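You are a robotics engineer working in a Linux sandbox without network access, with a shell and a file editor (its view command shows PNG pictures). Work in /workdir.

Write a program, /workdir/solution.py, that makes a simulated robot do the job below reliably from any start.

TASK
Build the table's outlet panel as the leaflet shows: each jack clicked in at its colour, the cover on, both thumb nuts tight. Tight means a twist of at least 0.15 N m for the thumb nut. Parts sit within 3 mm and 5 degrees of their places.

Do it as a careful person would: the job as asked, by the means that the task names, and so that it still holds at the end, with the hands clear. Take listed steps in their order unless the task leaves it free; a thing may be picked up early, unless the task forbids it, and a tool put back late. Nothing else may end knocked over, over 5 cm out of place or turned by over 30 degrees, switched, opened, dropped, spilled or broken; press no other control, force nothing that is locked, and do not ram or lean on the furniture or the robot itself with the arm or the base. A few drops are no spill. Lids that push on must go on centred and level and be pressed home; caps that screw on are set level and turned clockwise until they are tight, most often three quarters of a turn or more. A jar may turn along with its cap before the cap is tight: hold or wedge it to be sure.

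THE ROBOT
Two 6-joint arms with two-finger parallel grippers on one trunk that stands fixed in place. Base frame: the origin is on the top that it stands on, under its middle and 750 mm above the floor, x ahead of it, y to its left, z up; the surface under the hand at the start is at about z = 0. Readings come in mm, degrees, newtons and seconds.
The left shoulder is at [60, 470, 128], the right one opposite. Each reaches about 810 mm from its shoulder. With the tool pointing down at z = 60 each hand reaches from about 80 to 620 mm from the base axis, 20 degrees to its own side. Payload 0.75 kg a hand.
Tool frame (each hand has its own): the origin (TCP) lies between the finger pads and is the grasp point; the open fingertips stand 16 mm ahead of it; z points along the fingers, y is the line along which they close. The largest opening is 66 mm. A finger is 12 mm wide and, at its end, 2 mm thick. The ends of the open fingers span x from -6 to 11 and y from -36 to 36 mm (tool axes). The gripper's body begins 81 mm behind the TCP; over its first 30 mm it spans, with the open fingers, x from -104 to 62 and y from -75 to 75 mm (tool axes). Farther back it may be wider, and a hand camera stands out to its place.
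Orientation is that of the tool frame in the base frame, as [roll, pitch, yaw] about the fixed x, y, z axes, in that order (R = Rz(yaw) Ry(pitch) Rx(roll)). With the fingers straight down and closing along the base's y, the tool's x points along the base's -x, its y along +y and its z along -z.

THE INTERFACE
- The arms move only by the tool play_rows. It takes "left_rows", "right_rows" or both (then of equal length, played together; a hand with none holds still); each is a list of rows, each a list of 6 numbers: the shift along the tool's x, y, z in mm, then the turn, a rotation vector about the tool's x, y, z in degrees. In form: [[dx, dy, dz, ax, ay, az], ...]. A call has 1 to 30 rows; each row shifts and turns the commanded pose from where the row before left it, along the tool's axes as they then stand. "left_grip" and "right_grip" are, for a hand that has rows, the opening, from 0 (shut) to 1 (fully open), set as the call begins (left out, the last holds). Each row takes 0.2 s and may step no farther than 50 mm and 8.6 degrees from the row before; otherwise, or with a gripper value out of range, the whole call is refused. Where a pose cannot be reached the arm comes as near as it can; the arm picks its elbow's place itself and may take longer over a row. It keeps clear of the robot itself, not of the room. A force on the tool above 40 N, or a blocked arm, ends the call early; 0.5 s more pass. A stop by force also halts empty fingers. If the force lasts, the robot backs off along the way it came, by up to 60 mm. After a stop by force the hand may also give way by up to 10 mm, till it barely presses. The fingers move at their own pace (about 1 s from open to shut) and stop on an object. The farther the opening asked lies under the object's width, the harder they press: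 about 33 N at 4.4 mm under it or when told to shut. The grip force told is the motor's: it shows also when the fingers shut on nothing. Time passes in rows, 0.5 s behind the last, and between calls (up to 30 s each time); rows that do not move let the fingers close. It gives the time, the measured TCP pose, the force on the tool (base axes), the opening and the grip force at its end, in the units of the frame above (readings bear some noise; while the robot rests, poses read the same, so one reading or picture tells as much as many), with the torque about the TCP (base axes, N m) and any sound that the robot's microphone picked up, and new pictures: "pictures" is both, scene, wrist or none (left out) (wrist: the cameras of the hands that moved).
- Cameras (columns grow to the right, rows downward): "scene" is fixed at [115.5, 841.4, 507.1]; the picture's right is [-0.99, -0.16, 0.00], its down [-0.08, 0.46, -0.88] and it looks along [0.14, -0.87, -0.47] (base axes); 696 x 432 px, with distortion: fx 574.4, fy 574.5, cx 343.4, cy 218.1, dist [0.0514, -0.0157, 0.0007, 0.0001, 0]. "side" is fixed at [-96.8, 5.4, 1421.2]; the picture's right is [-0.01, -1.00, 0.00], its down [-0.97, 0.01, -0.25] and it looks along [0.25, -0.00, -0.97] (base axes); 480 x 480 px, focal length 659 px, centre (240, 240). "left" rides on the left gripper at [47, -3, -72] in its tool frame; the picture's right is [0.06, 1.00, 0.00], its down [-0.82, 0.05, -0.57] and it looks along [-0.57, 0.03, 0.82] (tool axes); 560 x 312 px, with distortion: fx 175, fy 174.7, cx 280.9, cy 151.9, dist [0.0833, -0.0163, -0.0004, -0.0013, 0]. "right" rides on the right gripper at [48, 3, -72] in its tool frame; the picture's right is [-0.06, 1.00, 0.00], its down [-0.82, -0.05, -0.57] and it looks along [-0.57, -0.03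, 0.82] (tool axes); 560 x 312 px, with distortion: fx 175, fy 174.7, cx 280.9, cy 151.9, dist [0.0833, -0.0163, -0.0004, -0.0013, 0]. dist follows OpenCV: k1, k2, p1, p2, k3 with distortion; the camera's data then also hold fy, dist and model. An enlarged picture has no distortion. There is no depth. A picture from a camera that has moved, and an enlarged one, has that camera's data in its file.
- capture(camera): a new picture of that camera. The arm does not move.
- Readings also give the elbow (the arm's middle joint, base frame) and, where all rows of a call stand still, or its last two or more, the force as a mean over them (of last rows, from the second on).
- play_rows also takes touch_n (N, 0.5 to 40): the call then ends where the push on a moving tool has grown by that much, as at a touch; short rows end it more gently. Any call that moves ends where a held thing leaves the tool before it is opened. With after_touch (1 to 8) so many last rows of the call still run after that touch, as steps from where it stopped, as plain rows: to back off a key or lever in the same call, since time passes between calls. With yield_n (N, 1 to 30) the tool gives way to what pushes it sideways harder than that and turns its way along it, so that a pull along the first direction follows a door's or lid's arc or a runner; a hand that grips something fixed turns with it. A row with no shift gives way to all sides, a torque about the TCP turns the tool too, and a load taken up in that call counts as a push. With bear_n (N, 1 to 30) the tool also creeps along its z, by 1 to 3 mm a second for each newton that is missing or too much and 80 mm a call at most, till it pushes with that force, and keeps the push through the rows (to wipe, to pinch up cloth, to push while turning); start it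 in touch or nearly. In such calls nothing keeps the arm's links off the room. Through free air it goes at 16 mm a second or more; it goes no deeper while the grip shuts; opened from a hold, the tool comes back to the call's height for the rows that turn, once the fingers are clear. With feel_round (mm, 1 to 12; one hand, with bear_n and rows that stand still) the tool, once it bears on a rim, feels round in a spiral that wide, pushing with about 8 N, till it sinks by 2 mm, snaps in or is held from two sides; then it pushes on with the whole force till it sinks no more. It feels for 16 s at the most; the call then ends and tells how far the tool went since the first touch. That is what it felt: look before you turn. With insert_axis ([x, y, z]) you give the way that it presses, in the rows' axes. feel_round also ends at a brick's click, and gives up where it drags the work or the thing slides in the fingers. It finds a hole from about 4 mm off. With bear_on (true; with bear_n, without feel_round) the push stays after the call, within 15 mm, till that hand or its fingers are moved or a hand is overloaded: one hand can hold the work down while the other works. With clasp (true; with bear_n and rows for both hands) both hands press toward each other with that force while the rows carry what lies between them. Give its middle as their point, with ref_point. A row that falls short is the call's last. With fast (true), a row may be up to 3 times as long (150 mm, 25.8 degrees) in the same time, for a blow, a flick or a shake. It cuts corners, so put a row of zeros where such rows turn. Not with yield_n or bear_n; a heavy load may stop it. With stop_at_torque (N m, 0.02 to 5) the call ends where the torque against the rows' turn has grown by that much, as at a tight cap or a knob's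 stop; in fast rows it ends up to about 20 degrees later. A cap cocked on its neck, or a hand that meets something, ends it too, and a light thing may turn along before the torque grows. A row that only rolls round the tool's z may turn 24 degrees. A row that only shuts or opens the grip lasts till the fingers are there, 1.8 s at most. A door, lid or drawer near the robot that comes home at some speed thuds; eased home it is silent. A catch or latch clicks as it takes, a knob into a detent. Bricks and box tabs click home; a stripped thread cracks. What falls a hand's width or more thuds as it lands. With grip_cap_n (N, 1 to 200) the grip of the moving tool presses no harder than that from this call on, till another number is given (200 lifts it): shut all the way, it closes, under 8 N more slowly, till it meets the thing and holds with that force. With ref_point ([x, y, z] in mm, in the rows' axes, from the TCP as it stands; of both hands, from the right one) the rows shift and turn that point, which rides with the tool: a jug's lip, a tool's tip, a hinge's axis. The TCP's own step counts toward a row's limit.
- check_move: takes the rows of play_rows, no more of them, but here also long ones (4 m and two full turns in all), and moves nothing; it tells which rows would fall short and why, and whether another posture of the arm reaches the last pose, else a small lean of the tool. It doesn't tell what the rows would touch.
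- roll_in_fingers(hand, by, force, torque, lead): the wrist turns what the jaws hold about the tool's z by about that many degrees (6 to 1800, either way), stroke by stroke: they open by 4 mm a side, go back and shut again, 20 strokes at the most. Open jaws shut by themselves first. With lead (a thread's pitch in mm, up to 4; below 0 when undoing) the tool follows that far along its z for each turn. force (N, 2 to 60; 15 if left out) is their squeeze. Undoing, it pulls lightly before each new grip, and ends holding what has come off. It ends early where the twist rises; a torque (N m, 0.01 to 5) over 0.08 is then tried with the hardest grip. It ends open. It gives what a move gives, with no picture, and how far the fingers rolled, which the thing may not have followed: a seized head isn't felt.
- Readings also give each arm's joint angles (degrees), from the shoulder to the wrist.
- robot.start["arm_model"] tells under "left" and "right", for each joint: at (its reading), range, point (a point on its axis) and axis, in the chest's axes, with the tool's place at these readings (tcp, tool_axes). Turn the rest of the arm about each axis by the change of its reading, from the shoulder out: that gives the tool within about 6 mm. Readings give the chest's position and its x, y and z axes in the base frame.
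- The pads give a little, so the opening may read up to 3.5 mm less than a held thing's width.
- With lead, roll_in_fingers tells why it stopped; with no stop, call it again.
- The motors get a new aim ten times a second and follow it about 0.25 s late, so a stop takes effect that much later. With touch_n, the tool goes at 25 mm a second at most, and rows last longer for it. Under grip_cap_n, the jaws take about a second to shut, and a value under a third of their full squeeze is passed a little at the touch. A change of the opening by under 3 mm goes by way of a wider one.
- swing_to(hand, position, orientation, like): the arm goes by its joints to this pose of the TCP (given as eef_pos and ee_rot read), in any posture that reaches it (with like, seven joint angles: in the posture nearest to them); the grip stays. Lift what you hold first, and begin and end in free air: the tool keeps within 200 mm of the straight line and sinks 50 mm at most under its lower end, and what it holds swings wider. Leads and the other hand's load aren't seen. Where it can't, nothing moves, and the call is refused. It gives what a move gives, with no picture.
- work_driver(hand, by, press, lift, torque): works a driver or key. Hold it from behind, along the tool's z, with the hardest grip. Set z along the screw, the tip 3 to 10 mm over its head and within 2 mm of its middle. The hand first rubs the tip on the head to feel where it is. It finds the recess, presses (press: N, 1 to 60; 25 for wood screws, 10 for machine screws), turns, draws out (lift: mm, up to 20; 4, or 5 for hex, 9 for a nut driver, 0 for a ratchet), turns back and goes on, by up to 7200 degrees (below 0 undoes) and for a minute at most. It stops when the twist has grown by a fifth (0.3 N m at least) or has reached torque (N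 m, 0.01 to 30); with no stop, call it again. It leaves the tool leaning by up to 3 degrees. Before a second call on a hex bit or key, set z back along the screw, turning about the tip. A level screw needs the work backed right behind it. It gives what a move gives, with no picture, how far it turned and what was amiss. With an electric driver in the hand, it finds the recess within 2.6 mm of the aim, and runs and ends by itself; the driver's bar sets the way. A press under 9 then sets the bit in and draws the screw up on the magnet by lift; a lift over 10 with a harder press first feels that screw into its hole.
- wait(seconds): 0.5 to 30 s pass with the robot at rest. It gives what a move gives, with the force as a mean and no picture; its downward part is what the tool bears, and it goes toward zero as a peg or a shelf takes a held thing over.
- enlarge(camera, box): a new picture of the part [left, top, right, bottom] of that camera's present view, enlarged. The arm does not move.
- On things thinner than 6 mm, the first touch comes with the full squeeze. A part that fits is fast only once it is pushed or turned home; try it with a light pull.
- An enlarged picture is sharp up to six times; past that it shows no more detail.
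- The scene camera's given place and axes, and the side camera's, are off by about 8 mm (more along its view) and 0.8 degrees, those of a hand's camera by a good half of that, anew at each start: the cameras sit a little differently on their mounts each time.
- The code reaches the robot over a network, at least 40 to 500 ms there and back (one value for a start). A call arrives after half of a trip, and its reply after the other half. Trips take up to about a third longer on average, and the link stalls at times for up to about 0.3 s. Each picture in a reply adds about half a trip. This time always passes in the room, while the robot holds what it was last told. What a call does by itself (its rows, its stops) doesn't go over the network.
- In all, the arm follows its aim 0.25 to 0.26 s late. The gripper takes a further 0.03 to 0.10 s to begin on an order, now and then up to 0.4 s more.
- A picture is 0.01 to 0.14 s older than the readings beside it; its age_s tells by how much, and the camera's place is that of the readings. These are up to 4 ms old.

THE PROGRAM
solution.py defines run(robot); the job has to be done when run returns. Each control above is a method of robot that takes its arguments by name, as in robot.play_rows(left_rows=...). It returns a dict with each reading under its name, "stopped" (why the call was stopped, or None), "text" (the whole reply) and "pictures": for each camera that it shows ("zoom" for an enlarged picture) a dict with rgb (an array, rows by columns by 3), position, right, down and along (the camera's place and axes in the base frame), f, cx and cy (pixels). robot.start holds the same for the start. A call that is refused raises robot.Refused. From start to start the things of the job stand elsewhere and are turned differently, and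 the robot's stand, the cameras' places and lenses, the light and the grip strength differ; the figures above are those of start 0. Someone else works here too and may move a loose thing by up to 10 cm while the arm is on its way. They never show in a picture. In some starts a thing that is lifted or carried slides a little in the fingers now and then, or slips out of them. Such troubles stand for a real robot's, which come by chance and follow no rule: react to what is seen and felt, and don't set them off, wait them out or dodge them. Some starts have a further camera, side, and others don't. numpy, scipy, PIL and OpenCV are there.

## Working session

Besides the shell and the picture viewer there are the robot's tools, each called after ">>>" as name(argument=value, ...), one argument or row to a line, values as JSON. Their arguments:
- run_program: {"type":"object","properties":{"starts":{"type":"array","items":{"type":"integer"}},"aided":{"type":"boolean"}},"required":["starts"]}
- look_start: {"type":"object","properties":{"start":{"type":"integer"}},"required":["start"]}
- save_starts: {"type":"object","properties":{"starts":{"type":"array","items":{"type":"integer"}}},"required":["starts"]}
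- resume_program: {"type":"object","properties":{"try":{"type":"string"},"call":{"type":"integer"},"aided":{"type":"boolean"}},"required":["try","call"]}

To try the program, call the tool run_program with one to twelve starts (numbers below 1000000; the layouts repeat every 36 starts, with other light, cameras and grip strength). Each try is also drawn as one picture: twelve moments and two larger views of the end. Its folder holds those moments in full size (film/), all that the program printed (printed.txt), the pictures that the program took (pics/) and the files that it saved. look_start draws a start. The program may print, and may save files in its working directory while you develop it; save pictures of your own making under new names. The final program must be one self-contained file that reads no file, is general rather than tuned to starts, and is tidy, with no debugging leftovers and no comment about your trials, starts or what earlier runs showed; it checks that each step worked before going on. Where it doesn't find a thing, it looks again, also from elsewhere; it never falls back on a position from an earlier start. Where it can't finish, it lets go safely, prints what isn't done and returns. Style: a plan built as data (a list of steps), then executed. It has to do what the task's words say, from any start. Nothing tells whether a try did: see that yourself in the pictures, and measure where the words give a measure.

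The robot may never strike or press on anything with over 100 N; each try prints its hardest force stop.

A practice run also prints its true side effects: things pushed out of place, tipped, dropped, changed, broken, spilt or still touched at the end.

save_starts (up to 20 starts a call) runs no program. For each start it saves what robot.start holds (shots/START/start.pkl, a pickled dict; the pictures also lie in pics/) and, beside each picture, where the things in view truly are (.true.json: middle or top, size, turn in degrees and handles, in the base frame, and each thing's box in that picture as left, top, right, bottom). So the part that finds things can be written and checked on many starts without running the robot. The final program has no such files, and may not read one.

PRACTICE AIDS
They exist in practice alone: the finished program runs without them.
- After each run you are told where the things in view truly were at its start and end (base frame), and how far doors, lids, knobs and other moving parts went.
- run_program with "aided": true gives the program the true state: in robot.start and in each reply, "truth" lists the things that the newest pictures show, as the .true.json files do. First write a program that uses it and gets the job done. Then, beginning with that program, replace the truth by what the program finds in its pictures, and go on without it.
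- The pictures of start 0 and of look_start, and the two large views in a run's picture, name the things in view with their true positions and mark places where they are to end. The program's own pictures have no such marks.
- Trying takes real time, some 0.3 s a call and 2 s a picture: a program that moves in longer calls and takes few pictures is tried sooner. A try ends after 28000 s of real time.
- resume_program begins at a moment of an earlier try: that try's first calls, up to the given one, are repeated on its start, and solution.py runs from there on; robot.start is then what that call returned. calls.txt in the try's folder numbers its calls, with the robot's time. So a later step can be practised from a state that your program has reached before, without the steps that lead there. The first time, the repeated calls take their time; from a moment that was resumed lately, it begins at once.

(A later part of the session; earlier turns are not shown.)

```bash
cd /workdir && cat src/c_fit.py src/d_kin.py
```

```text
# ---------------------------------------------------------------- fitting shapes to a picture

def log_colour(rgb):
    return np.log(np.asarray(rgb, np.float32) + 12)


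class View:
    """An undistorted picture, the camera's pose, and the fingers that stand in it."""

    def __init__(self, picture, camera, fingers=()):
        self.picture, self.rgb = picture, picture["rgb"]
        self.smooth = cv2.GaussianBlur(self.rgb.astype(np.float32), (0, 0), 0.5)
        self.layers = [self.smooth]
        self.f, self.centre = picture["f"], np.array([picture["cx"], picture["cy"]]) - 0.5
        self.camera = camera
        self.free = np.zeros(self.rgb.shape[:2], np.uint8)
        self.free[2:-2, 2:-2] = 1
        self.fingers, self.clear = list(fingers), self.free.copy()
        for shape, T in self.fingers:
            for corners in apply(T, shape.corners):
                cv2.fillConvexPoly(self.clear, cv2.convexHull(self.pixels(corners).astype(np.int32)), 0)
        self.clear = cv2.erode(self.clear, np.ones((5, 5), np.uint8))

    @cached_property
    def even(self):
        """The picture with its light made like that of the table's colour."""
        some = self.smooth[self.clear > 0][::37]
        plain = some[np.ptp(log_colour(some), axis=1) < 0.35].mean(1)
        return self.smooth * np.mean(TABLE) / (np.percentile(plain, 65) if len(plain) > 100 else 100)

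    @cached_property
    def roughness(self):
        grey = cv2.GaussianBlur(log_colour(self.smooth).mean(2), (0, 0), 0.8)
        return np.hypot(*np.gradient(grey))

    def together_with(self, other):
        """A view with only the edges that both show at the same place: those of a thing in the fingers."""
        both = View(self.picture, self.camera, self.fingers)
        both.layers.append(other.smooth)
        return both

    def pixels(self, points):
        p = apply(inv(self.camera), points)
        return self.centre + self.f * p[..., :2] / np.maximum(p[..., 2:], 1.0)

    def rays(self, pixels):
        d = np.concatenate([(pixels - self.centre) / self.f, np.ones(pixels.shape[:-1] + (1,))], -1)
        return d @ self.camera[:3, :3].T

    def on_plane(self, pixels, z):
        rays, eye = self.rays(np.asarray(pixels, float)), self.camera[:3, 3]
        return eye + rays * (z - eye[2]) / np.minimum(rays[..., 2:], -1e-3)

    def shows(self, pixels, held=False):
        return self.sample(self.free if held else self.clear, pixels, cv2.INTER_NEAREST, cv2.BORDER_CONSTANT) > 0

    @staticmethod
    def sample(image, pixels, how=cv2.INTER_LINEAR, border=cv2.BORDER_REPLICATE):
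        grid = np.clip(pixels, -1e4, 1e4).astype(np.float32).reshape(len(pixels), -1, 2)
        out = cv2.remap(image, grid, None, how, borderMode=border)
        return out.reshape(pixels.shape[:-1] + image.shape[2:])

    def cast(self, bodies, pixels):
        rays = self.rays(pixels)
        depth, colour = np.full(len(rays), np.inf), np.tile(np.array(TABLE, float), (len(rays), 1))
        for shape, T in bodies:
            d, c = shape.cast(apply(inv(T), self.camera[:3, 3]), rays @ T[:3, :3], T[2, :3])
            colour[d < depth], depth = c[d < depth], np.minimum(d, depth)
        return depth, colour


class Edges:
    """Short stretches of a shape's visible edges, and how edge-like the picture is across each."""
    GRID = 0.5

    def __init__(self, view, shape, T, others, reach):
        points, tangents, run = shape.edges(apply(inv(T), view.camera[:3, 3]))
        world = apply(T, points)
        uv = view.pixels(world)
        depth = (world - view.camera[:3, 3]) @ view.camera[:3, 2]
        held = len(view.layers) > 1
        keep = np.flatnonzero(view.shows(uv, held) & (depth > 20))
        self.count = 0
        if len(keep) < 8:
            return
        bodies = [(shape, T)] + list(others) + (view.fingers if held else [])
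        keep = keep[view.cast(bodies, uv[keep])[0] > depth[keep] - 0.4]
        along = view.pixels(world[keep] + 0.1 * tangents[keep] @ T[:3, :3].T) - uv[keep]
        length = norm(along) * 10 * shape.spacing
        normal = along[:, ::-1] * (1, -1) / (norm(along)[:, None] + 1e-9)
        sides = [view.cast(bodies, uv[keep] + s * normal) for s in (-0.6, 0.6)]
        contrast = log_colour(sides[1][1]) - log_colour(sides[0][1])
        backdrop = np.isinf(sides[0][0]) | np.isinf(sides[1][0])
        real = ((norm(contrast) > 0.05) | backdrop) & (length > 0.3 * shape.spacing * view.f / depth[keep])
        if real.sum() < 8:
            return
        keep, length, normal, contrast, backdrop = (a[real] for a in (keep, length, normal, contrast, backdrop))
        key = run[keep] * 10000 + (np.cumsum(length) / 14).astype(int)
        firsts = np.flatnonzero(np.diff(key, prepend=-1))
        members = np.diff(firsts, append=len(key))

        def mean(values):
            return np.add.reduceat(values, firsts) / members.reshape((-1,) + (1,) * (values.ndim - 1))

        self.offsets = np.arange(-np.ceil(reach) - 2, np.ceil(reach) + 2.01, self.GRID)
        across = uv[keep, None] + self.offsets[None, :, None] * normal[:, None]
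        contrast, backdrop = mean(contrast), mean(backdrop * 1.0) > 0
        sure = norm(contrast) > np.where(backdrop, np.inf if held else 0.9, 0.5)
        self.strength = np.inf
        for layer in view.layers:
            profile = mean(view.sample(layer, across, cv2.INTER_CUBIC))
            level = gaussian_filter1d(profile, 8 / self.GRID, axis=1, mode="nearest") if reach > 2 else profile.mean(1)[:, None]
            slope = np.gradient(profile, self.GRID, axis=1) / (level + 12)
            signed = np.einsum("gkc,gc->gk", slope, contrast / (norm(contrast)[:, None] + 1e-9))
            strength = np.where(sure[:, None], np.maximum(signed, -0.15 * signed), 0.7 * norm(slope))
            self.strength = np.minimum(self.strength, strength)
        self.strength *= mean(view.shows(across, held) * 1.0) > 0.7
        self.weight = np.minimum(mean(length) * members / 14, 1.0) * np.where(sure | (backdrop & held), 1.0, 0.5)
        self.pixels_per_mm = view.f / np.median(depth[keep])
        moves = [(view.pixels(apply(T @ step(0.01 * e), points[keep])) - uv[keep]) * 100 for e in np.eye(6)]
        self.jacobian = mean(np.stack([(m * normal).sum(1) for m in moves], 1))
        self.uv, self.normal, self.points = mean(uv[keep]), mean(normal), mean(points[keep])
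        self.count = len(members)

    def search(self, mean, spread, rng):
        """The move of the shape, drawn from a prior, under which its edges lie best on the picture's."""
        good = self.strength / (self.strength + 0.06)
        good = np.maximum(good - 0.7 * gaussian_filter1d(good, 6 / self.GRID, axis=1), 0)
        rows, whiten = np.arange(self.count, dtype=np.float32), np.linalg.inv(spread)
        best, cloud = mean[None], mean + rng.standard_normal((1500, 6)) @ spread.T
        for blur in self.offsets[-1] * np.array([0.12, 0.08, 0.05, 0.03, 0.02, 0.01]):
            blur = max(blur, 0.4)
            smooth = gaussian_filter1d(good, blur / self.GRID, axis=1, output=np.float32)
            cloud = np.vstack([best, cloud])
            at = np.float32(cloud / self.GRID) @ np.float32(self.jacobian.T) - np.float32(self.offsets[0] / self.GRID)
            value = cv2.remap(smooth, at, np.tile(rows, (len(at), 1)), cv2.INTER_NEAREST) @ self.weight / self.weight.sum()
            value -= 0.002 * (((cloud - mean) @ whiten.T) ** 2).sum(1)
            best = cloud[np.argsort(-value)[:25]]
            info = self.jacobian.T @ self.jacobian / self.count / (1.2 * blur) ** 2 * 6 + 2 * whiten.T @ whiten
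            cloud = np.repeat(best, 40, 0) + rng.standard_normal((1000, 6)) @ np.linalg.inv(np.linalg.cholesky(info))
        return best[0]

    def peaks(self):
        """Where the nearest clear edge lies across each stretch, and how far it is to be trusted."""
        at = (self.strength * np.exp(-0.5 * (self.offsets / (0.5 * self.offsets[-1])) ** 2))[:, 2:-2].argmax(1) + 2
        rows = np.arange(self.count)
        at += np.argmax([self.strength[rows, at + k] for k in (-1, 0, 1)], 0) - 1
        a, b, c = (self.strength[rows, at + k] for k in (-1, 0, 1))
        shift = self.offsets[at] + self.GRID * np.clip(0.5 * (a - c) / np.minimum(a - 2 * b + c, -1e-9), -1, 1)
        return shift, (b >= a) * (b >= c) * b ** 2 / (b ** 2 + 0.035 ** 2)


def spread_of(shift, angle, pivot=(0, 0, 0)):
    """The square root of a prior's covariance, for turns about a pivot in the part's own axes."""
    spread = np.diag(np.r_[np.broadcast_to(shift, 3), np.broadcast_to(angle, 3)].astype(float))
    spread[:3, 3:] = np.cross(pivot, np.radians(spread[3:, 3:])).T
    return spread


def fit(view, shape, prior, spread, others=(), searches=2):
    """Returns the shape's pose in the view, the share of its edges that were found, and the pose's information."""
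    T, rng, whiten = prior, np.random.default_rng(0), np.linalg.inv(spread)
    for k in range(searches):
        probe = Edges(view, shape, T, others, 1)
        if probe.count < 4:
            return prior, 0.0, np.zeros((6, 6))
        narrow = spread * 0.4 ** k
        reach = np.clip(2.5 * np.percentile(norm(probe.jacobian @ narrow), 80), 4, 60)
        T = T @ step(Edges(view, shape, T, others, reach).search(np.zeros(6), narrow, rng))
    for reach in (2, 1, 1):
        edges = Edges(view, shape, T, others, reach)
        if edges.count < 4:
            return prior, 0.0, np.zeros((6, 6))
        shift, trust = edges.peaks()
        J, move, drift = edges.jacobian, np.zeros(6), step_of(inv(prior) @ T)
        for scale in (1.5, 1.0, 0.7, 0.7):
            w = edges.weight * trust / (1 + ((shift - J @ move) / scale) ** 2) ** 2 / 0.7 ** 2
            info = J.T @ (J * w[:, None])
            move = np.linalg.solve(info + whiten.T @ whiten, J.T @ (w * shift) - whiten.T @ whiten @ drift)
        T = T @ step(move)
    found = (edges.weight * trust * (abs(shift - J @ move) < max(1.1, 0.45 * edges.pixels_per_mm))).sum() / edges.weight.sum()
    return T, found, info


# ---------------------------------------------------------------- an arm's kinematics

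def about_z(angle):
    c, s = np.cos(np.radians(angle)), np.sin(np.radians(angle))
    return np.array([[c, -s, 0], [s, c, 0], [0, 0, 1]])


def about_y(angle):
    c, s = np.cos(np.radians(angle)), np.sin(np.radians(angle))
    return np.array([[c, 0, s], [0, 1, 0], [-s, 0, c]])


def down(heading, tilt=0.0):
    """The tool pointing down, turned by heading about the vertical and leaning about its closing line."""
    return about_z(heading) @ about_y(180 + tilt)


class Kinematics:
    """Joint angles are counted about the base's z and y axes, with the arm upright at zero."""

    def __init__(self, start, hand):
        model, used = start["arm_model"][hand], [0, 1, 3, 4, 5, 6]
        at, points, axes, ranges = (np.array(model[k], float)[used] for k in ("at", "point", "axis", "range"))
        T, upright = np.eye(4), []
        for angle, point, axis in zip(at, points, axes):
            upright.append(apply(T, point))
            R = turn(-angle * axis / norm(axis))
            T = T @ pose(point - R @ point, R)
        self.shoulder = np.round(upright[1] + start["chest position"])
        self.upper = (upright[2] - upright[1])[[0, 2]]
        self.fore = upright[4][2] - upright[2][2]
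        self.hand = apply(T, model["tcp"])[2] - upright[4][2]
        self.low, self.high = ranges.T

    def tool(self, q):
        swing = about_z(q[0])
        upper, fore = swing @ about_y(q[1]), swing @ about_y(q[1] + q[2])
        R = fore @ about_z(q[3]) @ about_y(q[4]) @ about_z(q[5])
        return pose(self.shoulder + upper[:, [0, 2]] @ self.upper + self.fore * fore[:, 2] + self.hand * R[:, 2], R)

    def joints(self, T, roll=0.0):
        """The elbow-up joint angles of a tool pose, with the last one nearest to roll; NaN beyond reach."""
        wrist = T[:3, 3] - self.hand * T[:3, 2] - self.shoulder
        out, a, b, c = np.hypot(*wrist[:2]), norm(self.upper), self.fore, norm(wrist)
        if not abs(a - b) < c < a + b:
            return np.full(6, np.nan)
        crook = np.arctan2(*self.upper)
        swing, lift, bend = np.degrees([
            np.arctan2(wrist[1], wrist[0]),
            np.arctan2(out, wrist[2]) - np.arccos((a * a + c * c - b * b) / (2 * a * c)) - crook,
            np.arccos((c * c - a * a - b * b) / (2 * a * b)) + crook])
        R = (about_z(swing) @ about_y(lift + bend)).T @ T[:3, :3]
        twist, nod, last = np.degrees([np.arctan2(R[1, 2], R[0, 2]), np.arccos(np.clip(R[2, 2], -1, 1)),
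                                       np.arctan2(R[2, 1], -R[2, 0])])
        return np.array([swing, lift, bend, twist, nod, roll + wrap(last - roll)])
```

```bash
cd /workdir && cat src/e_arm.py src/f_calib.py
```

```text
# ---------------------------------------------------------------- moving an arm

FULL_OPENING = 66.0
NEAR_BOX = (130, 25, 430, 192)
WIDE_BOX = (130, 0, 430, 167)
SIGHT_LINE = 12.0
STRAIGHTEST = 34.0
TRAVEL_HEIGHT = 75.0
RUN_UP = np.array([0.5, 0, 0, 0.9, 0, 0.9])


class Trouble(Exception):
    """A step did not work out."""


class Arm:
    """One arm with its camera. Poses are those of the real fingers; q holds the angles that are read."""

    def __init__(self, robot, hand):
        self.robot, self.hand, self.kin = robot, hand, Kinematics(robot.start, hand)
        self.q = np.zeros(6)
        self.read(robot.start)
        picture = robot.start["pictures"][hand]
        axes = Rotation.from_matrix(np.c_[picture["right"], picture["down"], picture["along"]])
        self.mount = inv(self.kin.tool(self.q)) @ pose(picture["position"], axes.as_matrix())
        self.errors = np.zeros(17)
        self.aim, self.wish, self.way, self.trim = self.q.copy(), self.q.copy(), np.ones(6), np.zeros(6)
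        self.synced, self.fresh, self.rows_played = False, True, 0

    def read(self, reply):
        self.reply = reply
        R = Rotation.from_euler("xyz", reply[self.hand + "_ee_rot"], degrees=True).as_matrix()
        self.q = self.kin.joints(pose(reply[self.hand + "_eef_pos"], R))
        self.opening = reply[self.hand + "_opening"]
        return reply

    def footing(self, errors):
        return pose(self.kin.shoulder) @ step(np.r_[errors[12:], 0]) @ pose(-self.kin.shoulder)

    def tool_at(self, q, errors=None):
        """The errors are six joint offsets, a small move of the tool, and one of the arm's foot."""
        errors = self.errors if errors is None else errors
        return self.footing(errors) @ self.kin.tool(q + errors[:6]) @ step(errors[6:12])

    @property
    def tool(self):
        return self.tool_at(self.q)

    def joints_for(self, T, roll=0.0):
        links = inv(self.footing(self.errors)) @ T @ inv(step(self.errors[6:12]))
        return self.kin.joints(links, roll + self.errors[5]) - self.errors[:6]

    def reaches(self, q):
        return bool(q[2] > STRAIGHTEST and np.all(q > self.kin.low + 5) and np.all(q < self.kin.high - 5))

    def bearing(self, point):
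        x, y = np.asarray(point[:2]) - self.kin.shoulder[:2]
        return np.degrees(np.arctan2(y, x)), np.hypot(x, y)

    def facing(self, point, distance, heading=None, slant=0):
        """Joint angles from which the camera sees the point above the fingers, as steeply as it can."""
        sight, outward = about_y(-SIGHT_LINE)[:, 2], self.bearing(point)[0]
        for lean in range(slant, 60, 5):
            R = turn(-lean * about_z(outward)[:, 1]) @ down(outward if heading is None else heading, SIGHT_LINE)
            q = self.joints_for(pose(point - R @ (self.mount[:3, 3] + distance * sight), R))
            if self.reaches(q):
                return q
        return None

    def lag(self, q, way):
        """How far the aim must lead each joint, against friction and weight, when it goes this way."""
        out = norm((self.kin.tool(q) @ [0, 0, -self.kin.hand, 1])[:2] - self.kin.shoulder[:2])
        return self.trim + np.where(way > 0, [0.12, 0.1 - 0.001 * out, -0.12, 0.18, 0.15, 0.15],
                                    [-0.12, 0.2 - 0.004 * out, -0.8, -0.18, -0.22, -0.15])

    def between(self, a, b, pace):
        """Joint angles on the way from a to b, round the shoulder, pace millimetres apart."""
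        A, B = self.kin.tool(a), self.kin.tool(b)
        rounds = [(T[0, 3] - self.kin.shoulder[0]) + 1j * (T[1, 3] - self.kin.shoulder[1]) for T in (A, B)]
        swing = np.angle(rounds[1] / rounds[0])
        length = max(norm(B[:3, 3] - A[:3, 3]), abs(swing) * np.abs(rounds).max(),
                     5.5 * abs(b[5] - a[5] - (b[0] - a[0])), 5.5 * norm(turn_of(A[:3, :3].T @ B[:3, :3])))
        path = []
        for s in np.linspace(0, 1, int(length / pace) + 2)[1:-1]:
            at = (abs(rounds[0]) + s * (abs(rounds[1]) - abs(rounds[0]))) * np.exp(1j * (np.angle(rounds[0]) + s * swing))
            z = (1 - s) * about_z(np.degrees(s * swing)) @ A[:3, 2] + s * about_z(np.degrees((s - 1) * swing)) @ B[:3, 2]
            x = np.cross([0, 1, 0], z)
            R = np.c_[x / norm(x), np.cross(z, x) / norm(x) / norm(z), z / norm(z)]
            q = self.kin.joints(pose((*(self.kin.shoulder[:2] + (at.real, at.imag)), A[2, 3] + s * (B[2, 3] - A[2, 3])), R))
            plain = a + s * (b - a)
            path.append(plain if np.isnan(q).any() else np.r_[q[:5], plain[5]])
        return path + [b]

    def follow(self, *legs, opening=None, **options):
        """Plays legs of (joint angles, pace), with the aim led ahead of the joints' friction."""
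        rows = []
        for goal, pace in legs:
            if np.isnan(goal).any():
                raise Trouble("a pose is out of reach")
        for goal, pace in legs:
            for q in self.between(self.wish, goal, pace):
                self.way = np.where(abs(q - self.wish) > 1e-3, np.sign(q - self.wish), self.way)
                aim = np.clip(q + self.lag(q, self.way), self.kin.low + 0.3, self.kin.high - 0.3)
                whole = step_of(inv(self.kin.tool(self.aim)) @ self.kin.tool(aim))
                parts = int(max(norm(whole[:3]) / 48, norm(whole[3:]) / 8.3)) + 1
                stops = [self.kin.tool(s) for s in np.linspace(self.aim, aim, parts + 1)]
                rows += [step_of(inv(A) @ B).tolist() for A, B in zip(stops, stops[1:])]
                self.aim, self.wish = aim, q
        if opening is not None:
            options[self.hand + "_grip"] = float(np.clip(opening / FULL_OPENING, 0, 1))
        self.rows_played += len(rows)
        for first in range(0, len(rows), 30):
            reply = self.read(self.robot.play_rows(**{self.hand + "_rows": rows[first:first + 30]}, **options))
            if reply["stopped"] or "out of reach" in reply["text"]:
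                self.lose_aim()
                return reply["stopped"] or "out of reach"
        return None

    def hold_still(self, rows=1, opening=None, **options):
        if opening is not None:
            options[self.hand + "_grip"] = float(np.clip(opening / FULL_OPENING, 0, 1))
        return self.read(self.robot.play_rows(**{self.hand + "_rows": [[0.0] * 6] * rows}, **options))

    def above(self, q, level):
        """Joint angles with the tool at least this high, drawn in toward the shoulder where it must be."""
        T = self.tool_at(q)
        if T[2, 3] >= level:
            return q
        inward = -about_z(self.bearing(T[:3, 3])[0])[:, 0]
        for pull in range(0, 100, 10):
            high = self.joints_for(pose((0, 0, level - T[2, 3]) + pull * inward) @ T, q[5])
            if high[2] > STRAIGHTEST - 6:
                break
        return high

    def travel(self, q, level=TRAVEL_HEIGHT + FINGER_TIP + 10, opening=None):
        """Up, across and down."""
        legs = [(self.above(self.wish, level), 30), (self.above(q, level), 45), (q, 30)]
        if not self.synced or self.rows_played > 60:
            self.must(self.follow(legs.pop(0)))
            self.sync()
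        self.must(self.follow(*legs, opening=opening))

    def settle_on(self, T, run=28, pace=8, opening=None):
        """Comes straight down on T with every joint arriving as it did the time before, and learns from the miss."""
        goal, top, start = (self.joints_for(raised(T, rise), self.wish[5]) for rise in (0, run, run + 12))
        now = self.tool_at(self.wish)
        rise = self.joints_for(raised(now, max(0, T[2, 3] + run - now[2, 3])), self.wish[5])
        self.must(self.follow((rise, 15), (start - RUN_UP, 20), (top, 5), (goal, pace), opening=opening))
        if self.tool[2, 3] - T[2, 3] < 7:
            self.trim += (1.0 if self.fresh else 0.6) * np.clip(goal - self.q, -1.5, 1.5)
            self.fresh = False

    def move(self, T, pace=8, **options):
        return self.follow((self.joints_for(T, self.wish[5]), pace), **options)

    def must(self, stopped):
        if stopped:
            raise Trouble(f"the {self.hand} arm was stopped: {stopped}")

    def park(self):
        self.travel(self.joints_for(pose(self.kin.shoulder + (280, 0, 60), down(0))), opening=FULL_OPENING)

    def lose_aim(self):
        self.aim, self.wish, self.synced = self.q.copy(), self.q.copy(), False

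    def sync(self):
        """Tells the robot the aim outright, after calls that moved it by themselves."""
        T = self.kin.tool(self.aim)
        self.read(self.robot.swing_to(hand=self.hand, position=T[:3, 3].tolist(), like=self.reply[self.hand + "_joint angles"],
                                      orientation=Rotation.from_matrix(T[:3, :3]).as_euler("xyz", degrees=True).tolist()))
        self.synced, self.fresh, self.rows_played, self.trim = True, True, 0, np.zeros(6)

    def picture(self, box=NEAR_BOX):
        picture = self.robot.enlarge(camera=self.hand, box=[float(b) for b in box])["pictures"]["zoom"]
        return View(picture, self.tool @ self.mount, [(fingers(self.opening), self.tool)])
# ---------------------------------------------------------------- finding the chassis, and the arms' errors

ERROR_SIZES = np.array([1, 0.6, 0.5, 3, 2, 3, 0.3, 0.3, 1, 0.3, 0.3, 0.1, 4, 3, 2.5, 0.3, 0.4])


def chassis_by_strips(view):
    """The chassis's rough pose from its red and blue label strips, or None."""
    r, g, b = np.moveaxis(log_colour(view.smooth), 2, 0)
    bars = []
    for mask in ((r - g > 0.35) & (abs(g - b) < 0.45 * (r - g)), (b - r > 0.45) & (g > r)):
        mask = cv2.morphologyEx(mask.astype(np.uint8) * view.clear, cv2.MORPH_CLOSE, np.ones((7, 9), np.uint8))
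        count, labels, stats, _ = cv2.connectedComponentsWithStats(mask)
        blobs = [view.on_plane(np.argwhere(labels == k)[:, ::-1], BAY_FLOOR)[:, :2]
                 for k in range(1, count) if stats[k, cv2.CC_STAT_AREA] > 40]
        bars.append([p for p in blobs if 30 < np.ptp(p, axis=0).max() < 230])
    best, size = None, 0
    for red in bars[0]:
        for blue in bars[1]:
            both = np.vstack([red, blue])
            along = np.linalg.svd(both - both.mean(0), full_matrices=False)[2][0]
            along *= np.sign(along @ (blue.mean(0) - red.mean(0)))
            across = np.array([-along[1], along[0]])
            end, begin = np.percentile(red @ along, 99.5), np.percentile(blue @ along, 0.5)
            if -5 < begin - end < 25 and np.std(both @ across) < 7 and len(both) > size:
                middle = along * (end + begin) / 2 + across * (np.mean(both @ across) + 35.9)
                best, size = flat(*middle, 0, np.degrees(np.arctan2(along[1], along[0]))), len(both)
    return best


class Calibration:
    """Solves for the chassis's place and each arm's errors from all views of the chassis and the fingers."""

    def __init__(self, arms):
        self.arms, self.views, self.place = arms, [], None
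        self.told = {arm: arm.mount for arm in arms}
        self.finger_views = {arm: [] for arm in arms}
        self.covariance = np.diag(np.r_[ERROR_SIZES, ERROR_SIZES, 30, 30, 5] ** 2)

    @property
    def chassis(self):
        return flat(*self.place[:2], 0, self.place[2])

    def seen_from(self, arm, q, unknowns):
        errors = unknowns[:-3].reshape(2, -1)[self.arms.index(arm)]
        return inv(arm.tool_at(q, errors) @ arm.mount) @ flat(*unknowns[-3:-1], 0, unknowns[-1])

    def unknowns(self):
        return np.r_[self.arms[0].errors, self.arms[1].errors, self.place]

    def doubt(self, arm):
        """The spread of where the chassis may appear to this arm's camera now."""
        now = self.unknowns()
        M = self.seen_from(arm, arm.q, now)
        J = np.array([step_of(inv(M) @ self.seen_from(arm, arm.q, now + e)) for e in 1e-3 * np.eye(len(now))]).T * 1e3
        floor = spread_of(1.5, 0.4, inv(M)[:3, 3])
        return np.linalg.cholesky(J @ self.covariance @ J.T + floor @ floor.T)

    def add_fingers(self, arm, view):
        sure = len(self.finger_views[arm]) > 1
        T, found, info = fit(View(view.picture, view.camera), fingers(arm.opening, False), arm.tool,
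                             spread_of(1.5 if sure else 4, 0.4, arm.mount[:3, 3]), searches=2 if sure else 3)
        if found > 0.5:
            self.finger_views[arm].append((inv(view.camera) @ T, np.linalg.cholesky(info + 1e-6 * np.eye(6)).T))

            def misfit(change):
                mount = self.told[arm] @ step(change)
                parts = [root @ step_of(inv(mount @ F)) for F, root in self.finger_views[arm]]
                return np.concatenate([p / np.sqrt(1 + norm(p) / 6) for p in parts] + [change / [3, 3, 5, 0.5, 0.5, 0.5]])

            arm.mount = self.told[arm] @ step(least_squares(misfit, np.zeros(6)).x)
        return found

    def add_chassis(self, arm, view, T, info):
        M = inv(view.camera) @ T
        floor = spread_of(0.4, 0.12, inv(M)[:3, 3])
        root = np.linalg.inv(np.linalg.cholesky(np.linalg.inv(info + 1e-6 * np.eye(6)) + floor @ floor.T))
        self.views.append((arm, arm.q.copy(), inv(M), root))
        if self.place is None:
            self.place = np.r_[T[:2, 3], yaw_of(T)]

        def misfit(unknowns):
            parts = [root @ step_of(back @ self.seen_from(who, q, unknowns)) for who, q, back, root in self.views]
            return np.concatenate([p / np.sqrt(1 + norm(p) / 5) for p in parts] + [unknowns[:-3] / np.tile(ERROR_SIZES, 2)])

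        solved = least_squares(misfit, self.unknowns(), method="lm", xtol=1e-4, ftol=1e-4)
        self.arms[0].errors, self.arms[1].errors, self.place = np.split(solved.x, [len(ERROR_SIZES), -3])
        self.covariance = np.linalg.inv(solved.jac.T @ solved.jac)

    def first_look(self, arm):
        """Finds the chassis without knowing this arm's errors."""
        spots = [(370, -70), (430, -150), (320, 0), (450, 30), (300, -200)]
        for spot in ([] if self.place is None else [self.place[:2] - (20, 0)]) + spots:
            q = arm.facing(np.r_[spot, 0], 300, heading=0)
            if q is None or arm.follow((q, 45)):
                continue
            view = arm.picture((80, 0, 480, 223))
            rough = chassis_by_strips(view)
            if rough is not None:
                turned = spread_of(2, (3, 3, 1), (0, -36, BAY_FLOOR))
                nearer = np.r_[0.03 * apply(inv(rough), view.camera[:3, 3]), 0, 0, 0]
                spread = np.linalg.cholesky(turned @ turned.T + np.outer(nearer, nearer))
                T, found, info = fit(view, SHAPES["chassis"], rough, spread, searches=4)
                if found > 0.4:
                    self.add_fingers(arm, view)
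                    return self.add_chassis(arm, view, T, info / 10)
        raise Trouble("the chassis was not found")

    def look(self, arm, others=()):
        view = arm.picture()
        T, found, info = fit(view, SHAPES["chassis"], self.chassis, self.doubt(arm), others, searches=3)
        self.add_fingers(arm, view)
        if found > 0.5:
            self.add_chassis(arm, view, T, info)
        return found

    def tour(self, arm):
        """Looks at the chassis with the wrist turned and leaning in several ways."""
        side = 1 if arm.hand == "left" else -1
        for x, height, heading, tilt, opening in ((110, 170, 0, 0, 66), (140, 130, -45, -12, 40), (110, 110, -90, 0, 20),
                                                  (150, 120, -90, 15, 50), (60, 110, -90, -15, 30), (130, 110, 90, 0, 66),
                                                  (100, 130, 45, 10, 10), (150, 110, 0, 0, 66)):
            for outward in (0, 30, 60, 90):
                point = apply(self.chassis, (-side * (x + outward), 0, height))
                q = arm.joints_for(pose(point, down(self.place[2] + 90 + side * heading, tilt)))
                if arm.reaches(q):
                    arm.follow((q, 45), opening=opening)
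                    arm.hold_still()
                    self.look(arm)
                    break
```

```bash
cd /workdir && cat src/g_find.py src/h_plan.py
```

```text
# ---------------------------------------------------------------- finding the parts

LEVEL, SPAN = 25.0, 175


class Thing:
    def __init__(self, name, T, score=0.0):
        self.name, self.shape, self.T, self.score, self.fitted = name, SHAPES[name], T, score, False

    @property
    def middle(self):
        return apply(self.T, (0, 0, self.shape.size[2] / 2))

    @property
    def upright(self):
        return lean_of(self.T) < 30

    def overlaps(self, other):
        if norm(self.T[:3, 3] - other.T[:3, 3]) > (norm(self.shape.size) + norm(other.shape.size)) / 2:
            return False
        for a, b in ((self, other), (other, self)):
            inside = abs(apply(inv(a.T), b.middle) - (0, 0, a.shape.size[2] / 2)) - a.shape.size / 2
            if inside.max() < b.shape.size.min() / 2 - 3:
                return True
        return False


def rests(name, lying):
    """The ways a part can rest: its pose under the middle of its upper face, and that face's size and height."""
    size = SHAPES[name].size
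    if name == "cover":
        return [(pose((-167.85, 0, 0)), (38.8, 50.5, 24))]
    found = []
    for R in map(turn, [(0, 0, 0)] + lying * [(90, 0, 0), (0, 90, 0), (180, 0, 0)]):
        upper = abs(R @ size).round(1) - (0, 2.4 * (size[2] > 36 and R[2, 2] > 0.5), 0)
        found.append((pose((0, 0, upper[2] / 2) - R[:, 2] * size[2] / 2, R), tuple(upper)))
    return found


def tones(colours):
    """Brightness, and tint in two components."""
    r, g, b = np.moveaxis(log_colour(colours), -1, 0)
    return (r + g + b) / 3, (r - g) / 2 ** 0.5, (r + g - 2 * b) / 6 ** 0.5


def likeness(seen, expected, brighter=0.0, slack=0.4):
    """From 0 to 1: how well two tones agree, given that light and sheen change brightness and pale the tint."""
    (light, a, b), (light0, a0, b0) = seen, expected
    scale = np.clip((a * a0 + b * b0) / (a0 ** 2 + b0 ** 2 + 1e-6), 0.55, 1.3)
    off = ((a - scale * a0) ** 2 + (b - scale * b0) ** 2) / (0.16 + 0.13 * np.hypot(a0, b0)) ** 2
    return 1 / (1 + off + ((light - light0 - brighter) / slack) ** 2)


def colour_match(view, shape, T):
    """How well the part's upper side has the colours that it should."""
    box_ = view.pixels(apply(T, shape.corners.reshape(-1, 3)))
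    lo, hi = np.maximum(box_.min(0), 0), np.minimum(box_.max(0), view.rgb.shape[1::-1])
    uv = np.stack(np.meshgrid(*np.linspace(lo, hi, 24).T), -1).reshape(-1, 2)
    depth, expected = view.cast([(shape, T)], uv)
    lit = (abs(expected[:, None] - shape.colour).max(2) < 0.1).any(1)
    keep = view.shows(uv) & np.isfinite(depth) & lit
    if keep.sum() < 8:
        return 0.0
    seen, expected = tones(view.sample(view.even, uv[keep])), tones(expected[keep])
    brighter = np.median(seen[0] - expected[0])
    return likeness(seen, expected, brighter).mean() / (1 + (brighter / 0.7) ** 2)


def outlines(view, sizes):
    """For each size of upper face: how well a rectangle's edges show at each place, and at which turn."""
    eye, centre = view.camera[:3, 3], view.on_plane(view.centre, LEVEL)
    pixel = norm(centre - eye) / 200
    grid = (np.arange(2 * SPAN + 1) - SPAN) * pixel
    plan = centre + np.stack(np.broadcast_arrays(grid[None], grid[:, None], 0), -1)
    uv = view.pixels(plan)
    colours, shown = view.sample(view.even, uv), cv2.erode(np.float32(view.shows(uv)), np.ones((3, 3)))
    image = cv2.GaussianBlur(log_colour(colours), (0, 0), 0.5)
    best = {size: np.zeros((2,) + shown.shape, np.float32) for size in sizes}
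    for yaw in range(0, 180, 10):
        M = cv2.getRotationMatrix2D((SPAN, SPAN), yaw, 1)
        turned, seen, edges = cv2.warpAffine(image, M, shown.shape), cv2.warpAffine(shown, M, shown.shape), []
        for across in (np.outer(np.ones(5), (-0.1, 0, 0.1)), np.outer((-0.1, 0, 0.1), np.ones(5))):
            edge = cv2.sqrt(cv2.transform(cv2.filter2D(turned, -1, across) ** 2, np.ones((1, 3)))) * seen
            edges.append(edge / (edge + 0.06))
        edges = [np.maximum(edges[axis] - 0.3 * edges[1 - axis], 0) for axis in (0, 1)]
        for size in sizes:
            half = np.array(size[:2]) / 2 / pixel * (eye[2] - LEVEL) / (eye[2] - size[2] - 2.5)
            sides = []
            for axis in (0, 1):
                along = cv2.blur(edges[axis], (1, max(int(2 * half[1 - axis]) - 4, 1) | 1)[::1 - 2 * axis])
                sides += [np.roll(along, sign * round(half[axis]), 1 - axis) for sign in (-1, 1)]
            score = sum(sides) / 6 + np.minimum(np.minimum(*sides[:2]), np.minimum(*sides[2:])) / 3
            score = cv2.warpAffine(score, M, shown.shape, flags=cv2.WARP_INVERSE_MAP | cv2.INTER_LINEAR)
            np.copyto(best[size][1], yaw, where=score > best[size][0])
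            np.maximum(score, best[size][0], out=best[size][0])
    return plan, pixel, tones(colours), best


def guesses(view, lying):
    """(score, name, rest, place, view) where the view may show a part; lying tells for each name if it may lie."""
    ways = [(name, rest, size) for name in lying for rest, size in rests(name, lying[name])]
    plan, pixel, colours, best = outlines(view, {size for _, _, size in ways})
    eye, found = view.camera[:3, 3], []
    alike = {name: np.float32(likeness(colours, tones(SHAPES[name].main_colour), slack=0.6)) for name in lying}
    for name, rest, size in ways:
        score, yaws = best[size]
        score = score * cv2.blur(alike[name], (int(min(size[:2]) / pixel) | 1,) * 2) ** 0.7
        peaks = np.argwhere((score == cv2.dilate(score, np.ones((7, 7)))) & (score > 0.1))
        for row, column in peaks[np.argsort(-score[tuple(peaks.T)])][:8]:
            x, y, _ = eye + (plan[row, column] - eye) * (eye[2] - size[2] - 2.5) / (eye[2] - LEVEL)
            found.append((score[row, column], name, rest, flat(x, y, 2.5, yaws[row, column]), view))
    return found


def examine(view, name, T, shift, angle, others=(), searches=2):
    """A resting part fitted to the view, with a score for its edges and colours."""
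    shape, up = SHAPES[name], abs(T[2, :3])
    pivot, lean = np.array([0, 0, shape.size[2] / 2]), 0.5
    if name == "cover":
        pivot[0] = np.clip(apply(inv(T), view.on_plane(view.centre, 24))[0], -STUD_X, STUD_X)
    if name == "barrier" and up[2] > 0.9:
        others, lean = list(others) + [(HOLDER, T)], 1.5
    spread = spread_of(shift + (min(shift, 2.5) - shift) * up, lean + (angle - lean) * up, pivot)
    T, found, _ = fit(view, shape, T, spread, others, searches)
    return Thing(name, T, found * colour_match(view, shape, T) ** 0.5)


def best_views(views, thing):
    """The views that show the whole thing, the sharpest first."""
    corners = apply(thing.T, thing.shape.corners.reshape(-1, 3))
    shown = [(view.shows(view.pixels(corners)).mean(), view) for view in views]
    shown.sort(key=lambda pair: norm(pair[1].camera[:3, 3] - thing.middle) / (pair[0] + 0.01))
    return [view for share, view in shown if share > (0.3 if thing.name == "cover" else 0.7)]


def confirm(views, view, name, T):
    """The part fitted to a view, scored by that view and by the best of the others."""
    thing = examine(view, name, T, 3, 5)
    for other in [v for v in best_views(views, thing) if v is not view][:1 if thing.score > 0.4 else 0]:
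        worse, thing = sorted((thing, examine(other, name, thing.T, 2, 2)), key=lambda t: t.score)
        thing.score += 0.3 * (worse.score - thing.score)
    return thing


def find_parts(views, wanted, allowed):
    """The likely parts in the views, best first; wanted is {name: (how many, may be lying)}."""
    lying = {name: may_lie for name, (_, may_lie) in wanted.items()}
    pool = sorted((guess for view in views for guess in guesses(view, lying)), key=lambda guess: -guess[0])
    found = []
    for name, (count, may_lie) in wanted.items():
        shape, options = SHAPES[name], []
        sure = [t for t in found if t.score > 0.7]
        for score, _, rest, place, view in (guess for guess in pool if guess[1] == name):
            rough = Thing(name, place @ rest)
            if len(options) < (200 if may_lie else 100) and allowed(rough) and not any(t.overlaps(rough) for t in sure):
                for T in (place @ flat(0, 0, 0, a) @ rest for a in (0, 90, 180, 270)):
                    options.append((Thing(name, T, score * colour_match(view, shape, T) ** 2), view))
        tried, good = [], 0
        for rough, view in sorted(options, key=lambda option: -option[0].score):
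            there = [t for t in tried if t.overlaps(rough) and t.upright == rough.upright]
            if len(there) >= (1 if any(t.score > 0.78 for t in there) else 3):
                continue
            if len(tried) >= 4 * count + 6 + 4 * may_lie or (good >= count and not any(t.overlaps(rough) for t in tried)):
                continue
            tried.append(confirm(views, view, name, rough.T))
            good += tried[-1].score > 0.78 and not there
        found += tried
    chosen = []
    for thing in sorted(found, key=lambda t: -t.score):
        if thing.score > 0.35 and not any(thing.overlaps(t) for t in chosen):
            chosen.append(thing)
    return chosen
# ---------------------------------------------------------------- choosing grasps

# tip: how high the fingertips hold the part for fitting it; across: the axes along which they may close then;
# turns: the turns under which it is the same; entry: how far above its seat it may first touch;
# clear: how far above its seat it is clear of its neighbours.
Kind = namedtuple("Kind", "tip across turns entry clear")
MODULE = Kind(17, (1,), (0, 180), 12, 40)
JACK = Kind(19, (1, 0), (0, 180), 17, 19)
KINDS = dict.fromkeys(("mains", "fuse", "charger", "video", "blank"), MODULE) | {
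    "white carrier": MODULE._replace(turns=(0,)), "black carrier": MODULE._replace(turns=(0,)),
    "barrier": Kind(17, (0, 1), (0, 180), 12, 16), "end block": Kind(16, (1,), (0, 180), 46, 48),
    "red jack": JACK, "yellow jack": JACK, "blue jack": JACK, "green jack": JACK,
    "cover": Kind(8, (1,), (0, 180), 22, 36), "nut": Kind(3, (0, 1), tuple(range(0, 360, 30)), 0, 2)}

Grasp = namedtuple("Grasp", "arm hold width opening roll cost")


def corners_of(shape, T):
    return apply(T, shape.corners.reshape(-1, 3))


def hand_points(opening):
    """Points on the fingers, open this far, and on the gripper's body."""
    points = [(FINGER_X + x * (5.5 + 0.235 * back), side * (opening / 2 + out * (1.5 + 0.36 * back)), FINGER_TIP - back)
              for back in (0, 5, 10, 16, 22, 30, 40, 55, 70) for x in (-1, -0.3, 0.3, 1) for side in (-1, 1) for out in (0, 1)]
    points += [(x, y, z) for x in np.linspace(-104, 62, 9) for y in np.linspace(-75, 75, 7) for z in (-81, -111)]
    return np.array(points + [(x, y, -68) for x in (35, 50, 66) for y in (-22, 0, 22)])


class Room:
    """What stands on the table, as boxes, to keep the hands clear of."""

    def __init__(self, things, chassis, arms):
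        boxes = [(thing.T, thing.shape.lo.min(0), thing.shape.hi.max(0)) for thing in things]
        boxes += [(chassis, (-187, -25.5, 0), (187, 25.5, BAY_TOP)), (chassis, (-187, -46, 0), (187, 46, BAY_FLOOR))]
        boxes += [(chassis, (x - 3, -3, 0), (x + 3, 3, STUD_TOP)) for x in (-STUD_X, STUD_X)]
        boxes += [(np.eye(4), (-45, -45, 0), (45, 45, 600)), (np.eye(4), (-58, -58, 0), (58, 58, 60))]
        self.back = np.array([inv(b[0]) for b in boxes])
        self.lo, self.hi = (np.array([b[i] for b in boxes], float) for i in (1, 2))
        self.shoulders = [arm.kin.shoulder[:2] for arm in arms]
        self.leaflet = chassis[0, 3] + 165

    def gap(self, points):
        local = np.einsum("bij,pj->bpi", self.back[:, :3, :3], points) + self.back[:, None, :3, 3]
        beyond = np.maximum(self.lo[:, None] - local, local - self.hi[:, None])
        gaps = [(norm(np.maximum(beyond, 0)) + np.minimum(beyond.max(2), 0)).min(), 2 * points[:, 2].min() + 2]
        for at in self.shoulders:
            out = norm(points[:, :2] - at)
            gaps += [np.maximum(out - 98, points[:, 2] - 20).min(), (out - 55).min()]
        return min(gaps)

    def cost(self, tool, opening):
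        """Grows as the hand comes near anything; infinite where it would touch."""
        points = hand_points(opening)
        world, body = apply(tool, points), points[:, 2] < -60
        gap = min(self.gap(world[~body]), self.gap(world[body]) - 4)
        near = world[abs(world[:, 1]) < 260]
        over = np.max(near[:, 0] - 0.4 * near[:, 2] - self.leaflet, initial=0)
        return np.inf if gap < 0.5 else 60 / gap + over / 2


def holding(axis, sign, tilt, tip):
    """The tool's pose in a part's frame, closing along one of its level axes, with the fingertips' middle at tip."""
    R = down((90, 0)[axis] + 90 * (1 - sign), tilt)
    return pose(tip - R @ (FINGER_X, 0, FINGER_TIP), R)


def posture(arm, T, roll=0.0):
    """The cost of working at this tool pose and coming down on it, and the joint angles there."""
    low, high = arm.joints_for(T, roll), arm.joints_for(raised(T, 85), roll)
    if not (arm.reaches(low) and arm.reaches(high) and abs(low[5] - high[5]) < 90 and low[4] > 20):
        return np.inf, low
    return max(0, 58 - low[2]) / 2 + max(0, abs(low[5]) - 150) / 2, low


def grasps(arms, thing, T, room, fitting):
    """The ways to take the thing at T, best first: for fitting it, or else for moving or tipping it."""
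    size, found = thing.shape.size, []
    if fitting:
        frame, axes, tilts = np.eye(4), KINDS[thing.name].across, range(-35, 36, 5) if thing.name != 'nut' else (0,)
    else:
        up = T[2, :3].round()
        level = np.eye(3)[np.flatnonzero(up == 0)[0]]
        frame = pose((0, 0, size[2] / 2) - up * size / 2, np.c_[level, np.cross(up, level), up])
        size, axes, tilts = abs(frame[:3, :3].T @ size), (0, 1), (0, 10, -10, 20, -20, 30, -30, 40, -40, 45, -45, 50, -50)
    for axis in axes:
        for sign in (1, -1) if thing.name != "nut" else np.arange(-1, 1, 1 / 3) if axis else ():
            for tilt in tilts if size[axis] < FULL_OPENING - 10 else ():
                rise = 5 * abs(np.sin(np.radians(tilt)))
                height = KINDS[thing.name].tip + rise if fitting or (thing.upright and abs(tilt) < 35) else max(size[2] / 2 - 3, 1.5) + rise
                hold = frame @ holding(axis, sign, tilt, np.array([0, 0, height]))
                if thing.name == "nut":
                    hold = hold @ pose((FINGER_X - 0.5, 0, 0))
                price = {opening: room.cost(T @ hold, opening) + extra
                         for opening, extra in ((size[axis] + 14, 0), (size[axis] + 7, 6))}
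                opening = min(price, key=price.get)
                for arm in arms if np.isfinite(price[opening]) else ():
                    cost, q = posture(arm, T @ hold)
                    cost += price[opening] + (abs(tilt) / 3 if thing.name != "nut" else 3 * abs(tilt)) + 3 * axes.index(axis) * (thing.name != 'nut')
                    if np.isfinite(cost):
                        found.append(Grasp(arm, hold, size[axis], opening, q[5], cost))
    return sorted(found, key=lambda g: g.cost)


def best_route(choices, goals, room, extra=lambda grasp, goal: 0):
    """The cheapest (cost, grasp, goal) that takes a thing to one of the goals."""
    best = (np.inf, None, None)
    for grasp in choices:
        for goal in goals if grasp.cost < best[0] else ():
            cost = grasp.cost + posture(grasp.arm, goal @ grasp.hold)[0] + extra(grasp, goal)
            if cost < best[0]:
                cost += room.cost(goal @ grasp.hold, grasp.width + 6)
                best = (cost, grasp, goal) if cost < best[0] else best
    return best
```

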